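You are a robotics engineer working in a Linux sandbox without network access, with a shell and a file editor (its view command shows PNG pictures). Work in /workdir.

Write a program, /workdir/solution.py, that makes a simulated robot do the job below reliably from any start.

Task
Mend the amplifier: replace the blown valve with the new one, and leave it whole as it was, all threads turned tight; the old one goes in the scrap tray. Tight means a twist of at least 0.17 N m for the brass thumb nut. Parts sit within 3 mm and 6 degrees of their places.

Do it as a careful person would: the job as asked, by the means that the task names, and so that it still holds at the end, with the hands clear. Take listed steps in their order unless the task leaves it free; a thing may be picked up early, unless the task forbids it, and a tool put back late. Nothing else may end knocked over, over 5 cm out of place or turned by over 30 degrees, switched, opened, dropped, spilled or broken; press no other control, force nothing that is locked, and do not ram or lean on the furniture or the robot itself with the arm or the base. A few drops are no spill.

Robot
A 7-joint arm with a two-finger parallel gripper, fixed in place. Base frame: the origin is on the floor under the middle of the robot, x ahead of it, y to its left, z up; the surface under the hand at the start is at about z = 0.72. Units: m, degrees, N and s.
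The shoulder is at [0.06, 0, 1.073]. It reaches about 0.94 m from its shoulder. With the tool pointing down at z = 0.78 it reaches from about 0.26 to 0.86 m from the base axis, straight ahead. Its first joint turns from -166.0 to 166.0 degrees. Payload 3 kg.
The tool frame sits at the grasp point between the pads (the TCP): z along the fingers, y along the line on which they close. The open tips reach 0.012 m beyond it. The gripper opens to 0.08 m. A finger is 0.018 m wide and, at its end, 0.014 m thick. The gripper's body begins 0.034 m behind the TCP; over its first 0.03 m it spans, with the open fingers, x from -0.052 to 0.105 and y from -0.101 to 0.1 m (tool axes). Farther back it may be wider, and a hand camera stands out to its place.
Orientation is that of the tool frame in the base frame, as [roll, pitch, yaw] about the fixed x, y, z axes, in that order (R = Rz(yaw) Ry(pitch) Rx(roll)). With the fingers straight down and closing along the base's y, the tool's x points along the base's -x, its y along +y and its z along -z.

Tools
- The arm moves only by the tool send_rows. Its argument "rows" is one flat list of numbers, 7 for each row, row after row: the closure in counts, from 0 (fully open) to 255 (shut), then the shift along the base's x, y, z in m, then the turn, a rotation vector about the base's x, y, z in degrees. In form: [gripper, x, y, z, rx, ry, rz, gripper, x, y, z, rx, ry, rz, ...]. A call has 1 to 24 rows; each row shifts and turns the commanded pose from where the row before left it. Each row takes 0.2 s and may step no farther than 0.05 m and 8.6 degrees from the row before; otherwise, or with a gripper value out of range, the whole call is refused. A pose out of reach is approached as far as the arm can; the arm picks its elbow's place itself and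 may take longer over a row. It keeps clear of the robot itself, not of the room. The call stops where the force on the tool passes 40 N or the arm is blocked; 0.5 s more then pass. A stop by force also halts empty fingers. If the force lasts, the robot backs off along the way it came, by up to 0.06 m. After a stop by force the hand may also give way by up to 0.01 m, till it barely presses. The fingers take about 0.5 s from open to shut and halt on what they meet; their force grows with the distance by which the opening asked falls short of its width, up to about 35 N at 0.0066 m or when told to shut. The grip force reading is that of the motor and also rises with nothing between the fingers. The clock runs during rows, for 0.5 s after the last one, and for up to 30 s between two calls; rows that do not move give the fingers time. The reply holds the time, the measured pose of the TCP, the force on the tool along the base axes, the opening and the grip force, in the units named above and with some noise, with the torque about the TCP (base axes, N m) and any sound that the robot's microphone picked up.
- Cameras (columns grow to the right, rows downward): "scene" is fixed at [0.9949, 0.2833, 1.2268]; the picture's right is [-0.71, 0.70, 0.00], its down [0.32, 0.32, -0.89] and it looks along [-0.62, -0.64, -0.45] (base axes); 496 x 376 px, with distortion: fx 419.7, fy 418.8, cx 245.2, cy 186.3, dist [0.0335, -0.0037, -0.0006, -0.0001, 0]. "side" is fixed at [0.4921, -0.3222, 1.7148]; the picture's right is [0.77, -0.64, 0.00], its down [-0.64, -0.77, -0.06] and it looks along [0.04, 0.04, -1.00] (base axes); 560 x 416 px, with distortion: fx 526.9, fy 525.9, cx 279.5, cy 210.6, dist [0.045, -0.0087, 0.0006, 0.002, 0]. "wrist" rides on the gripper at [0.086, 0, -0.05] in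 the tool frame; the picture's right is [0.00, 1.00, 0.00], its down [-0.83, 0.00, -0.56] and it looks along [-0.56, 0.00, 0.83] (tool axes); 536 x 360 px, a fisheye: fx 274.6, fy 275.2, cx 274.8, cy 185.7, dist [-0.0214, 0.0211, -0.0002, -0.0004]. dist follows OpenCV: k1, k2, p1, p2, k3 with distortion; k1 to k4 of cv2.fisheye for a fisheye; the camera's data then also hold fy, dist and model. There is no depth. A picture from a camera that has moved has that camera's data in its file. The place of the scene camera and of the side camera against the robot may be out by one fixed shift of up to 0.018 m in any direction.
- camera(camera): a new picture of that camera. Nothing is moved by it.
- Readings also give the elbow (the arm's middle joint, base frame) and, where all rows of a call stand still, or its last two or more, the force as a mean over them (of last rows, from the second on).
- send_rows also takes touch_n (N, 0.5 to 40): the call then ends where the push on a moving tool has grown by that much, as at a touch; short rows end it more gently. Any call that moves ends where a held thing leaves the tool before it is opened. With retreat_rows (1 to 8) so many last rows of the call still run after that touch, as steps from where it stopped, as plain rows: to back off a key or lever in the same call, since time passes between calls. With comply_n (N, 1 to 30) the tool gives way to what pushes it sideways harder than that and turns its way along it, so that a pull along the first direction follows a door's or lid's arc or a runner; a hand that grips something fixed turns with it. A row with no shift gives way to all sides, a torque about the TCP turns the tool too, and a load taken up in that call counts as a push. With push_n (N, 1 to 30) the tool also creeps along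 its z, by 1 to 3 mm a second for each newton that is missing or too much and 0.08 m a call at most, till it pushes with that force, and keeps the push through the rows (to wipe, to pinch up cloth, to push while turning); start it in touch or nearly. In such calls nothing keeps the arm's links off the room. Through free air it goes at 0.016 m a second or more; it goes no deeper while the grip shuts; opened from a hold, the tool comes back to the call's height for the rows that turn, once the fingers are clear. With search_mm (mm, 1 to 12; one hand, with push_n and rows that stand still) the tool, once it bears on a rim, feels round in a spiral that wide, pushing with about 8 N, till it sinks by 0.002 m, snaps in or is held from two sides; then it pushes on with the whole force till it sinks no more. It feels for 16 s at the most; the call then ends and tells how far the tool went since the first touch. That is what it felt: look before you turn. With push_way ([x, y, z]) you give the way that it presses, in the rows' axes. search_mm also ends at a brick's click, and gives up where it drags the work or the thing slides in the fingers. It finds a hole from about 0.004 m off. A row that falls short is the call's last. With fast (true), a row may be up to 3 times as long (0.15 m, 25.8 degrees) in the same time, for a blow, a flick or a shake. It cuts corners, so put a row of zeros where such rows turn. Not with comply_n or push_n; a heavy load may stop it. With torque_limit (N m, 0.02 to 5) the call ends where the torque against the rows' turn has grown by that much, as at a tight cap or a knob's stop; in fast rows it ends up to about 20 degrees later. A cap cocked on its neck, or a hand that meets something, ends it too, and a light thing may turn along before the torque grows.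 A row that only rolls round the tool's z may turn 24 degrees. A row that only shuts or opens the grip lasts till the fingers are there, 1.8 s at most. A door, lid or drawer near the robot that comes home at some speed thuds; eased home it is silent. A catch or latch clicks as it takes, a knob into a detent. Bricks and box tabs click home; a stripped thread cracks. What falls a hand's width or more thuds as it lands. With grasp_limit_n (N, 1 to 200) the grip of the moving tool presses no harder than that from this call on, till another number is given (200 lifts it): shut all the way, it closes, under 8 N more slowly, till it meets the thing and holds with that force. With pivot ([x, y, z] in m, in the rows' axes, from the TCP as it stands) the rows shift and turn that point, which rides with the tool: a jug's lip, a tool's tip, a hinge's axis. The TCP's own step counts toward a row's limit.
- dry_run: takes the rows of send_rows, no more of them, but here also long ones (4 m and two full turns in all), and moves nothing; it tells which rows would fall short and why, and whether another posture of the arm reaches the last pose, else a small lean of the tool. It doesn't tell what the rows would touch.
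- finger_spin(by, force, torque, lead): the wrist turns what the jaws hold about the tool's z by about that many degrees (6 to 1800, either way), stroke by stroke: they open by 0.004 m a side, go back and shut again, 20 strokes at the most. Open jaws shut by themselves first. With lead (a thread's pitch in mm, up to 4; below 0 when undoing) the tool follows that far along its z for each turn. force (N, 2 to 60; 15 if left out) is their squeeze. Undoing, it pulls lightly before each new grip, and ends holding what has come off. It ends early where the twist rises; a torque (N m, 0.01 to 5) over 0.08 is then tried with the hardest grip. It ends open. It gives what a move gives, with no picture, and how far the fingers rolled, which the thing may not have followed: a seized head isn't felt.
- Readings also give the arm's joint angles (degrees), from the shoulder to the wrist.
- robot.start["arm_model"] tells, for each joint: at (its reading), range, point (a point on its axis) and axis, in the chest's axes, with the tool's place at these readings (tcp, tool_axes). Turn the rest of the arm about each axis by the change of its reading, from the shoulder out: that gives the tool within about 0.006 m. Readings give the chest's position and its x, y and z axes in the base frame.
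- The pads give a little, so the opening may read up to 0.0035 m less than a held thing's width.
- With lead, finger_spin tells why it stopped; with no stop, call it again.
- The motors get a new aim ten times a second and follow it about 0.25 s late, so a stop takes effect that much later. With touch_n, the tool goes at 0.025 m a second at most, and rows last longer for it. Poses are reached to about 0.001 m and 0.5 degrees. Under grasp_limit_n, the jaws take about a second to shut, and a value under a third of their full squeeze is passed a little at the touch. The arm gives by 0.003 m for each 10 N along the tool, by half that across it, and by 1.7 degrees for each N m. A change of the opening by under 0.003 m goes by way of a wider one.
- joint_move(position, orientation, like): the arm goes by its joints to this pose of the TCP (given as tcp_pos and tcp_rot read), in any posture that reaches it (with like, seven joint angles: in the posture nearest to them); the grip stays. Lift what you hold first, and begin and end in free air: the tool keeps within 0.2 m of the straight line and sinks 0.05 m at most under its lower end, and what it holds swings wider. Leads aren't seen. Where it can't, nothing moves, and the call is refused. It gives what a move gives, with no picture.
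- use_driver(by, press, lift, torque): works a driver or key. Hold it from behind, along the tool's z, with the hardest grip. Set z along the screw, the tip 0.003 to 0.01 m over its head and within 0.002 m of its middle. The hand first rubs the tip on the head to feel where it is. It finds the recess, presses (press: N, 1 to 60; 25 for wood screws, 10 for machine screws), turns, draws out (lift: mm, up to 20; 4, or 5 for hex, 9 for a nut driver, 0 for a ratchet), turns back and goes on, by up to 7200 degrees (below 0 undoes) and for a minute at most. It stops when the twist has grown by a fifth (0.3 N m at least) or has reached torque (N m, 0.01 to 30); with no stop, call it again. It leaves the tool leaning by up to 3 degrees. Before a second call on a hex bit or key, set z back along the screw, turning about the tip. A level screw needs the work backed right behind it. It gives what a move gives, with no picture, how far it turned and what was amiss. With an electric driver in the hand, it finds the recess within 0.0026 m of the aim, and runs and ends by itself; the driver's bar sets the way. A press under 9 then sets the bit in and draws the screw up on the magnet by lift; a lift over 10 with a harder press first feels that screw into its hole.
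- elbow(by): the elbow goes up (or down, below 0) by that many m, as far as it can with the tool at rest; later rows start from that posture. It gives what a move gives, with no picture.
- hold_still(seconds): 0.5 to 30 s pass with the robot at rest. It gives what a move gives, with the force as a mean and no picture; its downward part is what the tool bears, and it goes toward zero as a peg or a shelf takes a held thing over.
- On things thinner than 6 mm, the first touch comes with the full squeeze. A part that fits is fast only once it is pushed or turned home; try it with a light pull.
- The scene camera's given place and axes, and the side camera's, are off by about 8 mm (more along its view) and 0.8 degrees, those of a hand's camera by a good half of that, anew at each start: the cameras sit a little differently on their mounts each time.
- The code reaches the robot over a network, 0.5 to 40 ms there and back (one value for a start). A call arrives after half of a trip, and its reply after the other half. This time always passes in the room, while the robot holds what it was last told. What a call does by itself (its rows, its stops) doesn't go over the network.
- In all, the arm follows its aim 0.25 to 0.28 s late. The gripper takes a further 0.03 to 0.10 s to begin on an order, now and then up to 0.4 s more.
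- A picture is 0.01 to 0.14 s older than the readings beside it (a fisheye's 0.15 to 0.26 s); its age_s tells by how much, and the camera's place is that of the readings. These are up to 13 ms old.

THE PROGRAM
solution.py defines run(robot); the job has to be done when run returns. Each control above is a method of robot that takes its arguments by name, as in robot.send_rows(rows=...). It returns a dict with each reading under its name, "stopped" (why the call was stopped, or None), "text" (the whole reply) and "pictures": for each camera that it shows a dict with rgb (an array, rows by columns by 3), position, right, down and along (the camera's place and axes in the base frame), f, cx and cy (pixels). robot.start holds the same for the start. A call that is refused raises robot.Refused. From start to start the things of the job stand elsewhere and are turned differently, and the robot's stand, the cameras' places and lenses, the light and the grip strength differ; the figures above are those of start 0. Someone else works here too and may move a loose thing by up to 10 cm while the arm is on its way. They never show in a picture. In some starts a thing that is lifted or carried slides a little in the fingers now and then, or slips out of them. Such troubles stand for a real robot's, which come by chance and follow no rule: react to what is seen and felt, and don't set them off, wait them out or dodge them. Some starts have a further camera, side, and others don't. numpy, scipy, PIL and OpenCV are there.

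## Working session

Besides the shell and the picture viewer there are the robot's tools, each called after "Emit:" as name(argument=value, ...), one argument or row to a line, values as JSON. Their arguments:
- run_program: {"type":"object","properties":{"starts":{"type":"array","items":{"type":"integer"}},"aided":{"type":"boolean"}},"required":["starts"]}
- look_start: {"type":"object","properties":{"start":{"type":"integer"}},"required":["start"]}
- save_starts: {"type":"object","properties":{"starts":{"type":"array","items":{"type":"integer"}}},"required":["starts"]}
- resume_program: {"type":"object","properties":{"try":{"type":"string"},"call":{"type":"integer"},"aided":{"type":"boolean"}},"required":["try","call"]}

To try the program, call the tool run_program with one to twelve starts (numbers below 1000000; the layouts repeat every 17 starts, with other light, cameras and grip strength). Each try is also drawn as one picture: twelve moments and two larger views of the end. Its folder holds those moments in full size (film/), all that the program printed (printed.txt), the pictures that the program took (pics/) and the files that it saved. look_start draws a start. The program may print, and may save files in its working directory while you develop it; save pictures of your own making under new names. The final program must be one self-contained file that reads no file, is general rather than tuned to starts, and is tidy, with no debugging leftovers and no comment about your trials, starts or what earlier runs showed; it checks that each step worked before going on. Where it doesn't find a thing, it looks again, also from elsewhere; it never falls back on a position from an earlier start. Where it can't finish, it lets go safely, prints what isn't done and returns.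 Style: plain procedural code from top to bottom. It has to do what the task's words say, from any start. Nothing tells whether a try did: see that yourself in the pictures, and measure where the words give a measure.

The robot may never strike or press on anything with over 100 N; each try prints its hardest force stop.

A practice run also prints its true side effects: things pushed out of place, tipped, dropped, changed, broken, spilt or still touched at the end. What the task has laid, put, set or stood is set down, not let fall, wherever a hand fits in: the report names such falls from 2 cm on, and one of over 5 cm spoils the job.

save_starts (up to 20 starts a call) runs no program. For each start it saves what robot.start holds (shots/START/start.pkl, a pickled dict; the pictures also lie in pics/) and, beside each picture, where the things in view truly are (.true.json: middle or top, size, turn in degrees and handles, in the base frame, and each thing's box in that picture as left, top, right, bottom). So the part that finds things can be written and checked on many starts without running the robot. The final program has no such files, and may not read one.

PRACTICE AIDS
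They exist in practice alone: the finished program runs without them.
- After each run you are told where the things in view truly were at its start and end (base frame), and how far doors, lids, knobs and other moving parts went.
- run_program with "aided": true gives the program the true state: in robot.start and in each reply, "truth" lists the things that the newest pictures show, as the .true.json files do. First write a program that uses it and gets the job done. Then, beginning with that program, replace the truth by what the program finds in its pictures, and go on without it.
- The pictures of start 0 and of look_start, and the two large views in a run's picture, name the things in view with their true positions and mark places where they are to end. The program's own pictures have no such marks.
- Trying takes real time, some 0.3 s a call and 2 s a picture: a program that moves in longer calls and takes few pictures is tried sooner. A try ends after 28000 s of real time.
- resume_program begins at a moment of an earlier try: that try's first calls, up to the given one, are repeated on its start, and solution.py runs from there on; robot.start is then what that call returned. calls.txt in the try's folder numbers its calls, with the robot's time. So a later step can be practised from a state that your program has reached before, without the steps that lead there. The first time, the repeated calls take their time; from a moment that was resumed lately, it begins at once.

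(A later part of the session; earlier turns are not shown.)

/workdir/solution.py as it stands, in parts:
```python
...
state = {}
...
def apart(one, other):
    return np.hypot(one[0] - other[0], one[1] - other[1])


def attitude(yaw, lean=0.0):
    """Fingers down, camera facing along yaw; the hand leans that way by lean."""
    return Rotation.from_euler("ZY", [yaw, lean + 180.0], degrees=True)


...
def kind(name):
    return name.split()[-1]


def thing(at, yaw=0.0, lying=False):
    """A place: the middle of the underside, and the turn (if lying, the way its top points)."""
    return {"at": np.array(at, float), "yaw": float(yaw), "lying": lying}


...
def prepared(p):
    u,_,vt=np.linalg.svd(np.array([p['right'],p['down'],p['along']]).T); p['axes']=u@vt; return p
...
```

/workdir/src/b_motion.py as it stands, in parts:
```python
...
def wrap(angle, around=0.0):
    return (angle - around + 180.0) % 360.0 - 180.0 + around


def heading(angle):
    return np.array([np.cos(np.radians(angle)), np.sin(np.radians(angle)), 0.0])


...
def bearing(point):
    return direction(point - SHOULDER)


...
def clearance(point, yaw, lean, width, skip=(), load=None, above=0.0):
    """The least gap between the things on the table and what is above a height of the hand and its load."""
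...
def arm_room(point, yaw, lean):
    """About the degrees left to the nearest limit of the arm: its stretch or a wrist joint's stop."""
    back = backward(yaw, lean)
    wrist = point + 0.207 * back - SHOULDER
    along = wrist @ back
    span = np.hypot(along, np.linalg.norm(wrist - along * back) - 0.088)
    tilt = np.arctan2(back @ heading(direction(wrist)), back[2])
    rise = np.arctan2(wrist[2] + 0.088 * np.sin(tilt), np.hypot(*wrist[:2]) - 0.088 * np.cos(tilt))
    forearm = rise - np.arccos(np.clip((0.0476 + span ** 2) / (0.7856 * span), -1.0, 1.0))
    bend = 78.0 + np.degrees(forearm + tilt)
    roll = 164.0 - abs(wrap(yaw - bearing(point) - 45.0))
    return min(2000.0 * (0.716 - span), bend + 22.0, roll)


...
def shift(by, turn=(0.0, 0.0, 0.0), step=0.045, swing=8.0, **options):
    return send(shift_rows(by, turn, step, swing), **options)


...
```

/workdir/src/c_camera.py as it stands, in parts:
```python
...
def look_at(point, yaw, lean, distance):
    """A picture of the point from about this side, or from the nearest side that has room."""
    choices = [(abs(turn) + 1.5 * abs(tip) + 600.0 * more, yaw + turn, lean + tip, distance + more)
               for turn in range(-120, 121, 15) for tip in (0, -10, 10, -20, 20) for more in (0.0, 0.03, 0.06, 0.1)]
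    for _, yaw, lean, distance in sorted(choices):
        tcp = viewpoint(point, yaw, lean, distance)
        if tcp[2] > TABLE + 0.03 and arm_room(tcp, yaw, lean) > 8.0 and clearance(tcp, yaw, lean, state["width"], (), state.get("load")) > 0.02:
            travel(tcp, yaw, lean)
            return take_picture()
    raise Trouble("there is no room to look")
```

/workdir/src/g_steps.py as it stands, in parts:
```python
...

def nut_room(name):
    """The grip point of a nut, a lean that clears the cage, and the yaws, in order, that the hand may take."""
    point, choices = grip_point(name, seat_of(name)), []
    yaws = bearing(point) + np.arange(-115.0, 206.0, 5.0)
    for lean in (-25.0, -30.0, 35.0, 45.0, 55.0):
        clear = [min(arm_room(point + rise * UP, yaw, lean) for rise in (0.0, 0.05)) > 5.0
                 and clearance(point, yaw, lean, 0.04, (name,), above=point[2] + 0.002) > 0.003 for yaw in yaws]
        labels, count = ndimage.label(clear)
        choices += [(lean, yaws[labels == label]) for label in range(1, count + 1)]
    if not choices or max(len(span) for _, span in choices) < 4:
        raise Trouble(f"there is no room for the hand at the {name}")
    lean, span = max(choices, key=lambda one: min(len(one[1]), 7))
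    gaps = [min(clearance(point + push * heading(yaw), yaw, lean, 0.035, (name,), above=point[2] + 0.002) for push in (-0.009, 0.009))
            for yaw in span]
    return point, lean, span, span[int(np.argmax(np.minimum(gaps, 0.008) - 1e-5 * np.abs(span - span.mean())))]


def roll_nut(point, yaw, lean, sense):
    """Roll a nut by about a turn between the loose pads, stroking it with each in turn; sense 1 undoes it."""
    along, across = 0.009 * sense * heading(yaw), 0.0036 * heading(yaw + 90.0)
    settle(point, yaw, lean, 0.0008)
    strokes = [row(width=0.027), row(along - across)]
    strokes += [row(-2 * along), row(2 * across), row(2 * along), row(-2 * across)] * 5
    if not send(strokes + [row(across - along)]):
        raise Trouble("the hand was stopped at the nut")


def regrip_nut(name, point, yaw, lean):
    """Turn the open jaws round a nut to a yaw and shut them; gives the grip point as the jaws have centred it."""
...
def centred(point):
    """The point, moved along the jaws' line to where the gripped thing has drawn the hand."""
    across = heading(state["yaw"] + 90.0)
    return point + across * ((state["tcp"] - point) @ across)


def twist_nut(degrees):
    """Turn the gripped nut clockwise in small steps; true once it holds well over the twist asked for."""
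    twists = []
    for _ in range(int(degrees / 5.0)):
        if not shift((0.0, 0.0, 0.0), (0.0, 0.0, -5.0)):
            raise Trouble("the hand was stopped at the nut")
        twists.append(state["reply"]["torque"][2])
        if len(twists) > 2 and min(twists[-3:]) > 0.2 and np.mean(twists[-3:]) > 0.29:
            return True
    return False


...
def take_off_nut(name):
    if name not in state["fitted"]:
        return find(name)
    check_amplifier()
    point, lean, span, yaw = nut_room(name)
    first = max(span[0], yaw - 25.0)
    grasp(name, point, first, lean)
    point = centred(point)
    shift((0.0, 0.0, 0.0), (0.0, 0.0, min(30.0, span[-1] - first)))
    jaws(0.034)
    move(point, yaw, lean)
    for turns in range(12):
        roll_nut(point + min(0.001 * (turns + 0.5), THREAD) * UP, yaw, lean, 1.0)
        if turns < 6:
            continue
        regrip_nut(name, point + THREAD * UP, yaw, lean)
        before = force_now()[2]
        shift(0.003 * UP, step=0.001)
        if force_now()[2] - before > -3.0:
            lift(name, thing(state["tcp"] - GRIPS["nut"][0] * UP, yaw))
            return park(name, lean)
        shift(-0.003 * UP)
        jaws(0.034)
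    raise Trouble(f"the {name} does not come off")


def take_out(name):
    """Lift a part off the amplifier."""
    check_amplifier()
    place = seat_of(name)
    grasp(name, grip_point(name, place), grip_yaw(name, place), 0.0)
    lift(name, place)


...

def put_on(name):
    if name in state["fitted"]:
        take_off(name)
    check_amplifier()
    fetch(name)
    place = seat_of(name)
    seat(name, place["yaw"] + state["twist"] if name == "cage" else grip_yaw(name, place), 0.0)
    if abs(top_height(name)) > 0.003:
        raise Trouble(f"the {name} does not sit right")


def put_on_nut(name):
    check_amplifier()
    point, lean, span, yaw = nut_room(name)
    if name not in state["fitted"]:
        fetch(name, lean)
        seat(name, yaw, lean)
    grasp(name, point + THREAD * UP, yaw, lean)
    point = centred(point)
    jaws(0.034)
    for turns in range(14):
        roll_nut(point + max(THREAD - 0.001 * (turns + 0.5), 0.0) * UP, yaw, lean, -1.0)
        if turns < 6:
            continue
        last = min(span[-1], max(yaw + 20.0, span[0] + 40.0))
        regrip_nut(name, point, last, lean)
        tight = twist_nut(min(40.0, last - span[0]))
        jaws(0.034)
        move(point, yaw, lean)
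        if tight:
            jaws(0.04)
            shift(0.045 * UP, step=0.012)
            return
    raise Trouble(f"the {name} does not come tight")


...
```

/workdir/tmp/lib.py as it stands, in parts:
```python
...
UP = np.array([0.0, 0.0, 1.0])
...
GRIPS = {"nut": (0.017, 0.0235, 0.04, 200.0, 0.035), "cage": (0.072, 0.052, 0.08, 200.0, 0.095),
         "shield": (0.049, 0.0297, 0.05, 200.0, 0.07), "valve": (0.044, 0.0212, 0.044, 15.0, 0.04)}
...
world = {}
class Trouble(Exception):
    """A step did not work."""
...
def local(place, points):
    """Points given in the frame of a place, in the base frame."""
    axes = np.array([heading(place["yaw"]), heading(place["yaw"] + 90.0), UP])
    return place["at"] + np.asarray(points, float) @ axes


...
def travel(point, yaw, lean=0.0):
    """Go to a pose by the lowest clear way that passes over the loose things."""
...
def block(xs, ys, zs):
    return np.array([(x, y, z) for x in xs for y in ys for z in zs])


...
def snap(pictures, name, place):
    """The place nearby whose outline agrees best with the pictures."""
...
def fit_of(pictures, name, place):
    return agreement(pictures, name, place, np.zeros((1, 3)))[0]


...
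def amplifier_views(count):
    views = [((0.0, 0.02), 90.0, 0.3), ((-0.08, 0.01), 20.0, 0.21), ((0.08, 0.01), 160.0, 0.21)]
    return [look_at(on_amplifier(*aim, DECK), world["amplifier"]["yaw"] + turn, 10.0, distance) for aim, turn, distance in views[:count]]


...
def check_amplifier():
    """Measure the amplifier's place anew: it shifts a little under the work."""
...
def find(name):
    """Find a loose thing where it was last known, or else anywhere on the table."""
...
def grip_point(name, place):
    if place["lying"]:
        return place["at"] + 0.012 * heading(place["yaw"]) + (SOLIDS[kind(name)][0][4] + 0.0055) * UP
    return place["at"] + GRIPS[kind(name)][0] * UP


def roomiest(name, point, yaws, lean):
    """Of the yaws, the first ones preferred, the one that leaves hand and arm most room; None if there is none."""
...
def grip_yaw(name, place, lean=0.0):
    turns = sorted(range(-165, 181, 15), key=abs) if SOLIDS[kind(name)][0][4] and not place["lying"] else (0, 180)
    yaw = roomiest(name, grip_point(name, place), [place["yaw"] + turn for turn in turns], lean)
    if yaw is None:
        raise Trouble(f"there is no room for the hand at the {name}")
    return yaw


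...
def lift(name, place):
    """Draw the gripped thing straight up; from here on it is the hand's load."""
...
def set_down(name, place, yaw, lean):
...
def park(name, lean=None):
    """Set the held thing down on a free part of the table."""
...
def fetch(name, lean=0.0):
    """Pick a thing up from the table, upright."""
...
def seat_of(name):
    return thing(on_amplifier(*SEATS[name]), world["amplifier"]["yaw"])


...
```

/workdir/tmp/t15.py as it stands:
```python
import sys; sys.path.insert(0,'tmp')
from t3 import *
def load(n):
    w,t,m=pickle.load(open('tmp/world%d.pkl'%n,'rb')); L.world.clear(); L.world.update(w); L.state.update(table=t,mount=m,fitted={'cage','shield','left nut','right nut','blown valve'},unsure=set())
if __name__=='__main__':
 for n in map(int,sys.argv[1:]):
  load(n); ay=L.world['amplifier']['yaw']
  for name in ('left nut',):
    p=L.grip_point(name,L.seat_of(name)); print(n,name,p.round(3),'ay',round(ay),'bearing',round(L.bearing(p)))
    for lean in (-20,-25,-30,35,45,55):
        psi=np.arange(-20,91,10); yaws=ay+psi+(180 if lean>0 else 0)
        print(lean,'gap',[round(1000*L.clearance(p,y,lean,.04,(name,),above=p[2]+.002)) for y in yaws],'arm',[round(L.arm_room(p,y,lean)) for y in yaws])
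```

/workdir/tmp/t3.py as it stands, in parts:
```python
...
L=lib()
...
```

```bash
cd /workdir; python3 - <<'E'
p='src/b_motion.py'; s=open(p).read()
s=s.replace("bend + 22.0, roll","bend + 30.0, roll")
open(p,'w').write(s)
p='src/c_camera.py'; s=open(p).read()
s=s.replace("arm_room(tcp, yaw, lean) > 8.0","arm_room(tcp, yaw, lean) > 15.0")
open(p,'w').write(s)
p='src/g_steps.py'; s=open(p).read()
a=s.index('def nut_room'); b=s.index('def roll_nut')
s=s[:a]+'''def nut_room(name):
    """A nut's grip point, a lean that clears the cage, the yaws that are open to the hand, and the best of them."""
    point, choices = grip_point(name, seat_of(name)), []
    yaws = bearing(point) + np.arange(-115.0, 206.0, 5.0)
    for rank, lean in enumerate((-30.0, -26.0, -22.0, 38.0, 45.0, 55.0)):
        arm = np.array([min(arm_room(point + rise * UP, yaw, lean) for rise in (0.0, 0.05)) for yaw in yaws])
        gaps = np.array([[clearance(point + push * heading(yaw), yaw, lean, 0.038, (name,), above=point[2] + 0.002) if room > 3.0 else 0.0
                          for push in (0.0, -0.009, 0.009)] for yaw, room in zip(yaws, arm)])
        values = 1000.0 * np.minimum(gaps.min(axis=1), 0.003) + 0.5 * np.minimum(arm, 18.0) - 0.2 * rank
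        labels, count = ndimage.label(gaps[:, 0] > 0.0015)
        for span in (np.flatnonzero(labels == label) for label in range(1, count + 1)):
            best = max(span, key=lambda index: values[index] - 0.1 * abs(index - span.mean()))
            choices += [(values[best] + 1.5 * min(len(span), 8), lean, yaws[span], yaws[best])] if len(span) > 2 else []
    if not choices:
        raise Trouble(f"there is no room for the hand at the {name}")
    return point, *max(choices, key=lambda one: one[0])[1:]


'''+s[b:]
s=s.replace('''    twists = []
    for _ in range(int(degrees / 5.0)):
        if not shift((0.0, 0.0, 0.0), (0.0, 0.0, -5.0)):''','''    twists, count = [], max(4, int(degrees / 5.0))
    for _ in range(count):
        if not shift((0.0, 0.0, 0.0), (0.0, 0.0, -degrees / count)):''')
open(p,'w').write(s)
E
cat > tmp/t16.py <<'E'
import sys; sys.path.insert(0,'tmp')
from t15 import *
for d in FULL:
    load(num(d)); ay=L.world['amplifier']['yaw']; line='%d'%num(d); t0=time.time()
    for n in ('left nut','right nut'):
        p,lean,span,yaw=L.nut_room(n); line+=' | %d [%d..%d] %d arm %d gap %d'%(lean,L.wrap(span[0]-ay,90),L.wrap(span[-1]-ay,90),L.wrap(yaw-ay,90),L.arm_room(p,yaw,lean),1000*min(L.clearance(p+u*L.heading(yaw),yaw,lean,.038,(n,),above=p[2]+.002) for u in (-.009,.009)))
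    print(line,'%.1fs'%(time.time()-t0))
E
python3 tmp/t16.py
```

```text
34 | -30 [-3..61] 16 arm 20 gap 3 | -30 [120..190] 165 arm 89 gap 3 2.4s
18 | -26 [0..55] 5 arm 17 gap 2 | -30 [122..187] 162 arm 79 gap 3 2.4s
19 | -30 [7..62] 22 arm 19 gap 2 | -30 [119..189] 164 arm 38 gap 3 2.4s
37 | -30 [-3..61] 16 arm 24 gap 3 | -30 [119..189] 164 arm 57 gap 3 2.0s
21 | -30 [8..58] 48 arm 44 gap 2 | -30 [121..186] 161 arm 40 gap 3 2.1s
39 | -22 [-1..28] -1 arm 13 gap -1 | -30 [120..190] 165 arm 69 gap 3 2.3s
23 | -30 [-2..57] 17 arm 39 gap 3 | -30 [120..190] 165 arm 87 gap 3 2.2s
41 | -30 [-4..60] 15 arm 29 gap 3 | -30 [122..187] 162 arm 55 gap 3 2.2s
42 | -30 [12..57] 47 arm 39 gap 2 | -30 [120..190] 165 arm 31 gap 3 2.1s
43 | -30 [-1..58] 18 arm 43 gap 3 | -30 [122..187] 162 arm 69 gap 3 2.2s
44 | -30 [1..61] 16 arm 19 gap 3 | -30 [121..186] 161 arm 39 gap 3 2.2s
28 | 38 [195..245] 220 arm 100 gap 6 | -30 [148..188] 183 arm 19 gap 3 2.1s
46 | -30 [-3..61] 1 arm 17 gap 4 | -30 [120..170] 165 arm 24 gap 3 2.0s
47 | -30 [-2..57] 17 arm 34 gap 3 | -30 [121..186] 161 arm 69 gap 3 1.5s
48 | -30 [-4..60] 15 arm 40 gap 3 | -30 [118..188] 163 arm 89 gap 3 2.2s
32 | 55 [230..255] 250 arm 39 gap 2 | -30 [121..186] 161 arm 43 gap 3 1.6s
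33 | -30 [-2..57] 17 arm 18 gap 3 | -30 [122..187] 162 arm 89 gap 3 2.3s
```

```bash
cd /workdir; python3 - <<'E'
p='src/g_steps.py'; s=open(p).read()
s=s.replace('''    """A nut's grip point, a lean that clears the cage, the yaws that are open to the hand, and the best of them."""''','''    """A nut's grip point, a lean that clears the cage, the best yaw, and the two ends of a stroke."""''')
s=s.replace('''    return point, *max(choices, key=lambda one: one[0])[1:]
''','''    _, lean, span, yaw = max(choices, key=lambda one: one[0])
    return point, lean, yaw, max(span[0], span.mean() - 18.0), min(span[-1], span.mean() + 18.0)
''')
s=s.replace('''    point, lean, span, yaw = nut_room(name)
    first = max(span[0], yaw - 25.0)
    grasp(name, point, first, lean)
    point = centred(point)
    shift((0.0, 0.0, 0.0), (0.0, 0.0, min(30.0, span[-1] - first)))''','''    point, lean, yaw, low, high = nut_room(name)
    grasp(name, point, low, lean)
    point = centred(point)
    shift((0.0, 0.0, 0.0), (0.0, 0.0, high - low))''')
s=s.replace('''    point, lean, span, yaw = nut_room(name)
    if name not''','''    point, lean, yaw, low, high = nut_room(name)
    if name not''')
s=s.replace('''        last = min(span[-1], max(yaw + 20.0, span[0] + 40.0))
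        regrip_nut(name, point, last, lean)
        tight = twist_nut(min(40.0, last - span[0]))''','''        regrip_nut(name, point, high, lean)
        tight = twist_nut(high - low)''')
open(p,'w').write(s)
E
cat > dev/dbg.py <<'E'

# ---------------------------------------------------------------- dev only
import pickle, time, traceback
np.set_printoptions(precision=4,suppress=True,linewidth=200)
def log(*a):
    with open('log.txt','a') as f: print(*a,file=f)
def brief(tag,ref=None):
    r=state['reply']; ex=[l for l in r['text'].split('\n') if not l.startswith(('t:','tcp','contact_f','torque','gripper_w','finger_f','joint','elbow','chest','mean f'))]
    p=np.round((state['tcp']-ref)*1000,1) if ref is not None else state['tcp']
    log(tag,'t%.0f'%r['t'],'c%d'%_calls[0],p,'y%.0f l%.0f'%(state['yaw'],state['lean']),'F',r.get('mean force',r['contact_force']),'Tz',r['torque'][2],'w',r['gripper_width'],'q6 %.0f'%r['joint angles'][5],[e[:110] for e in ex] or '')
_shots=[0]; _calls=[0]; _stack=[]
def _pl(p): return '(%.4f %.4f %.3f y%.1f%s)'%(*p['at'],p['yaw'],' L'*p['lying'])
_TN={'cage':'valve cage','shield':'valve shield','left nut':'brass thumb nut','right nut':'brass thumb nut','tray':'scrap tray','holder':'spare valve holder','amplifier':'valve cage'}
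def _err(name,p):
    T=[t for t in state.get('truth') or [] if t['name']==_TN.get(name,name)]
    if name=='amplifier':
        T=[t for t in state.get('truth') or [] if t['name']=='practice amplifier']
        if not T: return ''
        e=(p['at']-T[0]['centre'])*1000; return 'e %.1f %.1f y%.1f'%(e@heading(p['yaw']),e@heading(p['yaw']+90),wrap(p['yaw']-T[0]['yaw']))
    if not T: return ''
    t=min(T,key=lambda t:apart(t.get('centre',t.get('top')),p['at'])); c=t.get('centre',t.get('top')); e=(p['at']-c)*1000
    return 'e %.1f %.1f tz %.3f tilt %s'%(e[0],e[1],c[2],t.get('tilt',0))
def take_picture():
    r=state['robot'].camera(camera='wrist'); pic=dict(r['pictures']['wrist']); _calls[0]+=1
    if 'truth' in r: state['truth']=r['truth']
    name='w%03d'%_shots[0]; _shots[0]+=1
    pickle.dump(dict(pic=pic,p=state['tcp'],R=state['turn'].as_matrix(),width=state['width'],truth=r.get('truth'),tag='/'.join(_stack),mount=state.get('mount'),world={k:dict(v) for k,v in world.items()},t=state['reply']['t'],
        extra={k:state[k] for k in ('fitted','load','foot','held','tint','unsure') if k in state}),open(name+'.pkl','wb'))
    cv2.imwrite(name+'.png',pic['rgb'][:,:,::-1])
    state['shot']=name
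    p=prepared(pic); state['last']=p
    return p
def _wrap(name,before=None,after=None):
    fn=globals()[name]
    def inner(*a,**k):
        _stack.append(name+(':'+a[0] if a and isinstance(a[0],str) else ''))
        try:
            if before: before(*a,**k)
            r=fn(*a,**k)
            if after: after(r,*a,**k)
            return r
        except Trouble as e:
            if not getattr(e,'seen',0): e.seen=1; brief('!! %s: %s'%('/'.join(_stack),e))
            raise
        finally: _stack.pop()
    globals()[name]=inner
for _n in ('survey','take_off_nut','take_off','scrap','put_on','put_on_nut','stand_up','find'):
    _wrap(_n,lambda n,_n=_n: log('==',_n,n,'t%.0f'%state['reply']['t'],'c%d'%_calls[0],'real %.0f'%(time.time()-state.setdefault('t0',time.time()))))
_wrap('let_go',lambda:brief('let_go'))
def _sent(r,rows,**k):
    _calls[0]+=(len(rows)+23)//24
    t=state['reply']['text']
    if 'heard' in t or (not r and 'touch_n' not in k) or 'search_mm' in k: brief('   send')
_send=send
def send(rows,**k):
    r=_send(rows,**k); _sent(r,rows,**k); return r
_wrap('candidates',None,lambda r,pics,name,*a: log('  cand',name,state['shot'],' '.join('%.2f%s'%(v,_pl(p)) for v,p in r[:3])))
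_wrap('inspect',None,lambda r,name,*a: log('  inspect',name,r,r and _pl(world[name]),r and _err(name,world[name])))
_wrap('check_amplifier',None,lambda r: log('  amp',state['shot'],_pl(world['amplifier']),'%.2f'%fit_of(r,'amplifier',world['amplifier']),_err('amplifier',world['amplifier'])))
_wrap('find_amplifier',None,lambda r: log('  amp',_pl(world['amplifier']),_err('amplifier',world['amplifier']),'mount',state['mount'][:3]*1000,np.degrees(state['mount'][3:])))
_confirm=confirm
def confirm(name):
    try: _confirm(name)
    finally:
        v,p=snap([state['last']],name,world[name]); log('  confirm',name,state['shot'],'%.2f near %.2f at %.1f'%(fit_of([state['last']],name,world[name]),v,1000*apart(p['at'],world[name]['at'])),_err(name,world[name]),
            ('held '+_err(state['held'],thing(state['tcp']+state['turn'].apply(state['foot'])))+' foot z %.3f'%(state['tcp']+state['turn'].apply(state['foot']))[2]) if 'held' in state else '')
_wrap('confirm')
_wrap('grasp',None,lambda r,name,point,*a: brief('  grasped',point))
_wrap('lift',None,lambda r,*a: brief('  lifted'))
_wrap('release',lambda name,place: brief('  release '+_pl(place),place['at']-state['turn'].apply(state['foot'])))
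_wrap('nut_room',None,lambda r,n: log('  nut_room',np.round(r[1:])))
_wrap('regrip_nut',None,lambda r,name,point,*a: brief('  regrip',point))
_wrap('force_now',None,lambda r: log('  force',r))
_wrap('top_height',None,lambda r,n: log('  top %.1f'%(1000*r)))
for _n in ('travel','park','set_down','seat','roll_nut'): _wrap(_n)
def _touched(r,*a):
    if any(s.startswith('seat') for s in _stack):
        name=state['held']; d=(state['tcp']+state['turn'].apply(state['foot'])-seat_of(name)['at'])*1000
        log('   hop',r,'x %.1f y %.1f z %.1f'%(d@heading(state['yaw']),d@heading(state['yaw']+90),d[2]),state['reply']['contact_force'],state['reply']['torque'])
_wrap('touch_down',None,_touched)
_shift=shift
def shift(by,turn=(0.0,0.0,0.0),*a,**k):
    r=_shift(by,turn,*a,**k)
    if turn[2]<0: state.setdefault('tw',[]).append(state['reply']['torque'][2])
    return r
_wrap('twist_nut',None,lambda r,d: log('  twist',r,state.pop('tw',None)))
_run=run
def run(robot):
    try: _run(robot)
    except Exception: log(traceback.format_exc()); print('CRASH',traceback.format_exc()[-300:])
    log('END t',state['reply']['t'],'real %.0f'%(time.time()-state['t0']))
E
cat > dev/build.sh <<'E'
#!/bin/bash
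cd /workdir; if [ "$1" = final ]; then cat src/*.py > solution.py; else cat src/*.py dev/dbg.py "$@" > solution.py; fi; python3 -c "import ast;ast.parse(open('solution.py').read())" && python3 -m pyflakes solution.py 2>/dev/null | head
E
chmod +x dev/build.sh; dev/build.sh
cat > tmp/mock.py <<'E'
# kinematic mock: runs the whole program with ideal mechanics and recorded perception, to catch slips in the code
import sys; sys.path.insert(0,'tmp')
from t15 import *
class Mock:
    class Refused(Exception): pass
    def __init__(s):
        s.p=np.array([.42,-.2,1.12]); s.R=L.attitude(0); s.w=.08; s.t=0; s.start=s.reply()
    def reply(s,stop=None):
        return dict(tcp_pos=list(s.p),tcp_rot=list(s.R.as_euler('xyz',degrees=True)),gripper_width=s.w,stopped=stop,text='',contact_force=[0,0,0],torque=[0,0,.33],t=s.t)
    def dry_run(s,rows): assert len(rows)<=24*7; return {}
    def send_rows(s,rows,**k):
        rows=np.reshape(rows,(-1,7)); assert len(rows)<=24
        for r in rows:
            assert np.linalg.norm(r[1:4])<=.05 and np.linalg.norm(r[4:])<=8.6,r
            s.p=s.p+r[1:4]; s.R=Rot.from_rotvec(r[4:],degrees=True)*s.R; s.t+=.2
            s.w=max(.08*(1-r[0]/255),L.GRIPS[L.kind(s.name)][1] if s.name in L.SEATS else 0)
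        s.t+=.5
        return s.reply()
for d in FULL:
    if len(sys.argv)>1 and str(num(d)) not in sys.argv[1:]: continue
    L=lib(); import t15; t15.L=L; m=Mock(); m.name=''; out=[]; t0=time.time()
    def survey(_): load(num(d))
    L.survey=survey; L.take_picture=lambda:None; L.confirm=lambda n:None; L.check_amplifier=lambda:L.amplifier_views(1); L.find=lambda n:None; L.top_height=lambda n:0
    def td(depth,force=0):
        z=(L.state['tcp']+L.state['turn'].apply(L.state['foot']))[2]; n=L.state['held']
        floor=L.seat_of(n)['at'][2]+(.0065 if 'nut' in n else 0) if L.apart(L.state['tcp'],L.seat_of(n)['at'])<.01 else .72
        L.shift((floor-z)*L.UP); return True
    L.touch_down=td
    g=L.grasp
    def grasp(name,*a): m.name=name; g(name,*a)
    L.grasp=grasp; r=L.release
    def release(name,place):
        r(name,place)
        if place['at'][2]<.73: out.append('%s(%.2f,%.2f r%.2f)'%(name[:3]+'L'*place['lying'],*((place['at']-L.world['amplifier']['at'])@np.array([L.heading(L.world['amplifier']['yaw']+a) for a in (0,90)]).T),L.apart(place['at'],L.SHOULDER)))
    L.release=release
    L.run(m); print(num(d),'t%.0f cpu %.0f'%(m.t,time.time()-t0),*out)
E
python3 tmp/mock.py 2>&1 | grep -v mended
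```

```text
34 t454 cpu 7 lef(-0.04,-0.13 r0.46) rig(0.03,-0.18 r0.48) cag(0.15,-0.29 r0.53) shi(-0.14,-0.12 r0.40) blo(0.24,-0.06 r0.72)
18 t463 cpu 7 lef(0.00,-0.13 r0.50) rig(0.06,-0.19 r0.53) cag(-0.25,0.12 r0.50) shi(-0.00,-0.25 r0.45) blo(0.27,-0.07 r0.77)
19 t449 cpu 7 lef(-0.01,-0.13 r0.51) rig(0.11,-0.12 r0.47) cag(0.23,-0.03 r0.54) shi(-0.06,-0.23 r0.46) blo(0.18,0.21 r0.79)
37 t452 cpu 6 lef(0.04,-0.13 r0.56) rig(0.02,-0.21 r0.49) cag(0.16,-0.21 r0.47) shi(-0.07,-0.28 r0.47) blo(0.27,0.01 r0.70)
21 t443 cpu 6 lef(0.07,-0.14 r0.52) rig(0.18,-0.11 r0.52) cag(0.01,-0.22 r0.49) shi(0.24,-0.05 r0.57) blo(0.22,0.17 r0.79)
39 t464 cpu 8 lef(0.02,-0.13 r0.46) rig(0.11,-0.13 r0.54) cag(-0.41,0.22 r0.47) shi(-0.07,-0.13 r0.37) blo(0.13,0.26 r0.75)
23 t448 cpu 7 lef(0.01,-0.13 r0.52) rig(0.09,-0.13 r0.57) cag(0.05,-0.23 r0.46) shi(-0.08,-0.13 r0.49) blo(0.24,0.04 r0.78)
41 t465 cpu 7 lef(0.03,-0.13 r0.51) rig(0.10,-0.17 r0.46) cag(0.21,-0.20 r0.45) shi(-0.06,-0.11 r0.54) blo(0.25,0.04 r0.70) new(-0.07,-0.22 r0.44)
42 t443 cpu 7 lef(0.07,-0.13 r0.45) rig(0.20,-0.06 r0.47) cag(0.30,0.01 r0.53) shi(0.04,-0.22 r0.40) blo(0.20,0.23 r0.76)
43 t449 cpu 8 lef(0.08,-0.14 r0.47) rig(0.14,-0.19 r0.46) cag(0.27,-0.21 r0.53) shi(-0.21,0.01 r0.58) blo(0.24,0.03 r0.69)
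44 t449 cpu 8 lef(-0.03,-0.11 r0.49) rig(-0.10,-0.17 r0.47) cag(0.21,-0.10 r0.46) shi(-0.19,-0.20 r0.51) blo(0.22,0.15 r0.70)
28 t495 cpu 8 lef(0.24,0.07 r0.48) rig(0.20,0.16 r0.58) cag(-0.00,-0.39 r0.50) shi(0.21,-0.02 r0.42) blo(0.04,0.31 r0.79)
46 t468 cpu 7 lef(-0.05,-0.11 r0.52) rig(-0.07,-0.19 r0.46) cag(-0.02,-0.35 r0.48) shi(-0.20,-0.00 r0.46) blo(0.20,-0.17 r0.72)
47 t453 cpu 5 lef(-0.00,-0.17 r0.58) rig(0.09,-0.17 r0.57) cag(-0.02,-0.27 r0.48) shi(0.18,-0.21 r0.55) blo(0.24,0.03 r0.79)
48 t451 cpu 7 lef(-0.00,-0.13 r0.53) rig(-0.10,-0.12 r0.49) cag(0.04,-0.23 r0.46) shi(-0.20,-0.12 r0.47) blo(0.24,0.01 r0.78)
Trouble: there is no free place for the left nut.
Trouble: there is no room for the hand at the blown valve.
Trouble: there is no room for the hand at the blown valve.
Trouble: there is no room for the hand at the blown valve.
Trouble: there is no room for the hand at the blown valve.
Trouble: there is no room for the hand at the blown valve.
Not done: scrap the blown valve, put in the new valve, put on the shield, put on the cage, do up the left nut, do up the right nut.
32 t274 cpu 9 rig(0.18,-0.12 r0.57) cag(0.16,-0.22 r0.49) shi(0.28,-0.10 r0.57) blo(0.02,-0.35 r0.46) blo(0.02,-0.35 r0.46) blo(0.02,-0.35 r0.46) blo(0.02,-0.35 r0.46) blo(0.02,-0.35 r0.46)
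Trouble: there is no room for the hand at the blown valve.
Trouble: there is no room for the hand at the blown valve.
Trouble: there is no room for the hand at the blown valve.
Trouble: there is no room for the hand at the blown valve.
Trouble: there is no room for the hand at the blown valve.
Not done: scrap the blown valve, put in the new valve, put on the shield, put on the cage, do up the left nut, do up the right nut.
33 t271 cpu 4 lef(-0.04,-0.12 r0.49) rig(0.06,-0.14 r0.55) cag(-0.29,0.06 r0.52) shi(0.13,-0.20 r0.58) blo(0.00,-0.21 r0.47) blo(0.00,-0.21 r0.47) blo(0.00,-0.21 r0.47) blo(0.00,-0.21 r0.47) blo(0.00,-0.21 r0.47)
```

```bash
cd /workdir; python3 - <<'E'
p='src/g_steps.py'; s=open(p).read()
s=s.replace("38.0, 45.0, 55.0","38.0, 45.0, 52.0")
a=s.index('def take_out'); b=s.index('def put_on(name)')
s=s[:a]+'''def take_out(name, lean=0.0):
    """Lift a part off the amplifier."""
    check_amplifier()
    place = seat_of(name)
    grasp(name, grip_point(name, place), grip_yaw(name, place, lean), lean)
    lift(name, place)


def take_off(name):
    if name not in state["fitted"]:
        return find(name)
    take_out(name)
    park(name, 0.0)


def tray_pose(name, leans):
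    """A place in the tray that the hand reaches, with its yaw and the first of the leans that serves."""
    tray = world["tray"]
    spots = local(tray, block(np.arange(-0.03, 0.031, 0.015), (-0.015, 0.0, 0.015), (0.004,)))
    for lean in leans:
        for spot in sorted(spots, key=lambda one: apart(one, tray["at"])):
            point = spot + GRIPS["valve"][0] * UP
            yaw = roomiest(name, point, [bearing(spot) + turn for turn in sorted(range(-165, 181, 15), key=abs)], lean)
            if yaw is not None and arm_room(point + 0.09 * UP, yaw, lean) > 15.0:
                return thing(spot, yaw), yaw, lean
    raise Trouble("the tray is out of reach")


def scrap(name):
    if "tray" in state["unsure"]:
        find("tray")
    place, yaw, lean = tray_pose(name, (0.0, -10.0, -20.0, -30.0))
    if name in state["fitted"]:
        take_out(name, lean)
    else:
        fetch(name, lean)
    travel(grip_point(name, place) + 0.07 * UP, yaw, lean)
    confirm("tray")
    set_down(name, place, yaw, lean)


'''+s[b:]
open(p,'w').write(s)
E
sed -i 's/p,lean,span,yaw=L.nut_room(n)/p,lean,yaw,*span=L.nut_room(n)/' tmp/t16.py; python3 tmp/t16.py | grep -E '^(32|28|39)';  python3 tmp/mock.py 32 33 18 21 2>&1 | grep -v mended
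```

```text
39 | -22 [-1..28] -1 arm 13 gap -1 | -30 [137..173] 165 arm 69 gap 3 2.3s
28 | 38 [202..238] 220 arm 100 gap 6 | -30 [150..186] 183 arm 19 gap 3 2.3s
32 | 52 [230..255] 245 arm 50 gap 1 | -30 [135..171] 161 arm 43 gap 3 1.6s
18 t463 cpu 8 lef(0.00,-0.13 r0.50) rig(0.06,-0.19 r0.53) cag(-0.25,0.12 r0.50) shi(-0.00,-0.25 r0.45) blo(0.27,-0.07 r0.77)
21 t443 cpu 6 lef(0.07,-0.14 r0.52) rig(0.18,-0.11 r0.52) cag(0.01,-0.22 r0.49) shi(0.24,-0.05 r0.57) blo(0.22,0.17 r0.79)
32 t512 cpu 5 lef(0.18,-0.14 r0.55) rig(0.16,-0.22 r0.49) cag(0.28,-0.08 r0.59) shi(0.02,-0.35 r0.46) blo(0.24,0.15 r0.82) newL(0.08,-0.15 r0.58) new(0.08,-0.15 r0.58)
33 t460 cpu 7 lef(-0.04,-0.12 r0.49) rig(0.06,-0.14 r0.55) cag(-0.29,0.06 r0.52) shi(0.13,-0.20 r0.58) blo(0.26,0.04 r0.82)
```

```bash
cd /workdir; dev/build.sh
```

```text
(no output)
```

Emit:
run_program(
  starts=[0,22,32,16],
  aided=true,
)

```text
start 0: the program ran to its end; ended at 158 s after 231 calls; force stops 1, the hardest at 40 N; side effects: none; picture: runs/033_start0/film.png
truly, at the start (base frame, m): practice amplifier middle [0.621, -0.231, 0.775], turned -76.0 degrees; valve cage middle [0.592, -0.238, 0.812], turned -76.0 degrees; tall output valve middle [0.593, -0.242, 0.807], turned -76.0 degrees; tall output valve middle [0.602, -0.281, 0.807], turned -76.0 degrees; new valve middle [0.684, -0.026, 0.748], turned -18.0 degrees; valve shield middle [0.581, -0.195, 0.799], turned -76.0 degrees; brass thumb nut middle [0.566, -0.135, 0.777], turned -76.0 degrees; brass thumb nut middle [0.617, -0.341, 0.777], turned -76.0 degrees; blown valve middle [0.581, -0.195, 0.797], turned -76.0 degrees; scrap tray top [0.587, -0.484, 0.724], turned 3.0 degrees
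truly, at the end (base frame, m): practice amplifier middle [0.621, -0.231, 0.775], turned -76.0 degrees; valve cage middle [0.592, -0.238, 0.812], turned -76.0 degrees; tall output valve middle [0.593, -0.242, 0.807], turned -76.0 degrees; tall output valve middle [0.602, -0.281, 0.807], turned -76.0 degrees; new valve middle [0.684, -0.026, 0.748], turned -18.0 degrees; valve shield middle [0.581, -0.195, 0.799], turned -76.0 degrees; brass thumb nut middle [0.46, -0.23, 0.727], turned -137.0 degrees; brass thumb nut middle [0.617, -0.341, 0.777], turned -76.0 degrees; blown valve middle [0.581, -0.195, 0.797], turned -76.0 degrees; scrap tray top [0.587, -0.484, 0.724], turned 3.0 degrees; spare valve holder middle [0.594, -0.016, 0.733], turned -74.0 degrees; scrap tray middle [0.587, -0.484, 0.734], turned 3.0 degrees
Trouble: the hand was stopped on its way.
Trouble: there is no clear way for the hand.
Trouble: there is no clear way for the hand.
Trouble: there is no clear way for the hand.
Trouble: there is no clear way for the hand.
Trouble: there is no clear way for the hand.
Not done: take off the right nut, take off the cage, take off the shield, scrap the blown valve, put in the new valve, put on the shield, put on the cage, do up the left nut, do up the right nut.

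start 22: the program ran to its end; ended at 231 s after 205 calls; force stops 0; side effects: none; picture: runs/033_start22/film.png
truly, at the start (base frame, m): practice amplifier middle [0.134, -0.497, 0.775], turned -115.0 degrees; valve cage middle [0.107, -0.484, 0.812], turned -115.0 degrees; tall output valve middle [0.105, -0.488, 0.807], turned -115.0 degrees; tall output valve middle [0.088, -0.524, 0.807], turned -115.0 degrees; new valve middle [0.339, -0.613, 0.748], turned -21.0 degrees; valve shield middle [0.126, -0.444, 0.799], turned -115.0 degrees; brass thumb nut middle [0.152, -0.388, 0.777], turned -115.0 degrees; brass thumb nut middle [0.062, -0.58, 0.777], turned -115.0 degrees; blown valve middle [0.126, -0.444, 0.797], turned -115.0 degrees; scrap tray top [0.293, -0.715, 0.724], turned -59.0 degrees; spare valve holder middle [0.424, -0.342, 0.733], turned -128.0 degrees
truly, at the end (base frame, m): practice amplifier middle [0.134, -0.497, 0.775], turned -115.0 degrees; valve cage middle [0.107, -0.484, 0.812], turned -115.0 degrees; tall output valve middle [0.105, -0.488, 0.807], turned -115.0 degrees; tall output valve middle [0.088, -0.524, 0.807], turned -115.0 degrees; new valve middle [0.339, -0.613, 0.748], turned -21.0 degrees; valve shield middle [0.126, -0.444, 0.799], turned -115.0 degrees; brass thumb nut middle [0.152, -0.388, 0.777], turned -115.0 degrees; brass thumb nut middle [0.062, -0.58, 0.777], turned -115.0 degrees; blown valve middle [0.126, -0.444, 0.797], turned -115.0 degrees; scrap tray top [0.293, -0.715, 0.724], turned -59.0 degrees
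Trouble: the amplifier was not found.
Trouble: the amplifier was not found.
Trouble: the amplifier was not found.
Trouble: the amplifier was not found.
Trouble: the amplifier was not found.
Not done: find the parts, take off the left nut, take off the right nut, take off the cage, take off the shield, scrap the blown valve, put in the new valve, put on the shield, put on the cage, do up the left nut, do up the right nut.

start 32: the program ran to its end; ended at 95 s after 71 calls; force stops 1, the hardest at 40 N; side effects: none; picture: runs/033_start32/film.png
truly, at the start (base frame, m): practice amplifier middle [0.743, 0.371, 0.775], turned -89.0 degrees; valve cage middle [0.713, 0.371, 0.812], turned -89.0 degrees; tall output valve middle [0.713, 0.367, 0.807], turned -89.0 degrees; tall output valve middle [0.713, 0.327, 0.807], turned -89.0 degrees; new valve middle [0.585, 0.434, 0.731], turned -136.0 degrees; valve shield middle [0.712, 0.415, 0.799], turned -89.0 degrees; brass thumb nut middle [0.711, 0.477, 0.777], turned -89.0 degrees; brass thumb nut middle [0.714, 0.265, 0.777], turned -89.0 degrees; scrap tray top [0.89, 0.138, 0.724], turned -43.0 degrees; spare valve holder middle [0.521, 0.491, 0.733], turned -46.0 degrees
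truly, at the end (base frame, m): practice amplifier middle [0.763, 0.384, 0.775], turned -100.0 degrees; valve cage middle [0.734, 0.389, 0.812], turned -100.0 degrees; tall output valve middle [0.733, 0.385, 0.807], turned -100.0 degrees; tall output valve middle [0.726, 0.346, 0.807], turned -100.0 degrees; new valve middle [0.585, 0.434, 0.731], turned -136.0 degrees; valve shield middle [0.742, 0.432, 0.799], turned -100.0 degrees; brass thumb nut middle [0.753, 0.493, 0.777], turned -100.0 degrees; brass thumb nut middle [0.715, 0.285, 0.777], turned -100.0 degrees; scrap tray top [0.89, 0.138, 0.724], turned -43.0 degrees; spare valve holder middle [0.521, 0.491, 0.733], turned -46.0 degrees; boom microphone middle [0.99, 0.325, 1.007], turned 135.0 degrees; pedal leaflet middle [0.976, 0.521, 0.853], turned -46.0 degrees; scrap tray middle [0.89, 0.138, 0.734], turned -43.0 degrees; pickup leaflet middle [0.671, 0.819, 0.853], turned -45.0 degrees
Trouble: the hand was stopped on its way.
Trouble: the fingers met something beside the left nut.
Trouble: there is no room for the hand at the left nut.
Trouble: there is no room for the hand at the left nut.
Trouble: there is no room for the hand at the left nut.
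Not done: take off the left nut, take off the right nut, take off the cage, take off the shield, scrap the blown valve, put in the new valve, put on the shield, put on the cage, do up the left nut, do up the right nut.

start 16: the program ran to its end; ended at 754 s after 483 calls; force stops 2, the hardest at 40 N; side effects: none; picture: runs/033_start16/film.png
truly, at the start (base frame, m): practice amplifier middle [0.614, 0.291, 0.775], turned -23.0 degrees; valve cage middle [0.602, 0.264, 0.812], turned -23.0 degrees; tall output valve middle [0.606, 0.262, 0.807], turned -23.0 degrees; tall output valve middle [0.643, 0.246, 0.807], turned -23.0 degrees; new valve middle [0.676, 0.485, 0.748], turned -35.0 degrees; valve shield middle [0.562, 0.281, 0.799], turned -23.0 degrees; brass thumb nut middle [0.505, 0.306, 0.777], turned -23.0 degrees; brass thumb nut middle [0.7, 0.222, 0.777], turned -23.0 degrees; blown valve middle [0.562, 0.281, 0.797], turned -23.0 degrees; scrap tray top [0.861, 0.194, 0.724], turned -47.0 degrees
truly, at the end (base frame, m): practice amplifier middle [0.612, 0.291, 0.775], turned -23.0 degrees; valve cage middle [0.359, 0.409, 0.764], turned 67.0 degrees; tall output valve middle [0.604, 0.262, 0.807], turned -23.0 degrees; tall output valve middle [0.641, 0.246, 0.807], turned -23.0 degrees; new valve middle [0.561, 0.281, 0.797], turned -66.0 degrees; valve shield middle [0.56, 0.281, 0.799], turned -22.0 degrees; brass thumb nut middle [0.52, 0.167, 0.727], turned 156.0 degrees; brass thumb nut middle [0.6, 0.11, 0.727], turned -77.0 degrees; blown valve middle [0.861, 0.195, 0.752], turned -16.0 degrees; scrap tray top [0.861, 0.194, 0.724], turned -47.0 degrees; spare valve holder middle [0.526, 0.529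, 0.733], turned -17.0 degrees
Trouble: the hand was stopped on its way.
Trouble: the hand was stopped at the nut.
Trouble: the amplifier is not where it was.
Trouble: the amplifier is not where it was.
Trouble: the amplifier is not where it was.
Trouble: the amplifier is not where it was.
Trouble: the amplifier is not where it was.
Not done: put on the cage, do up the left nut, do up the right nut.
```

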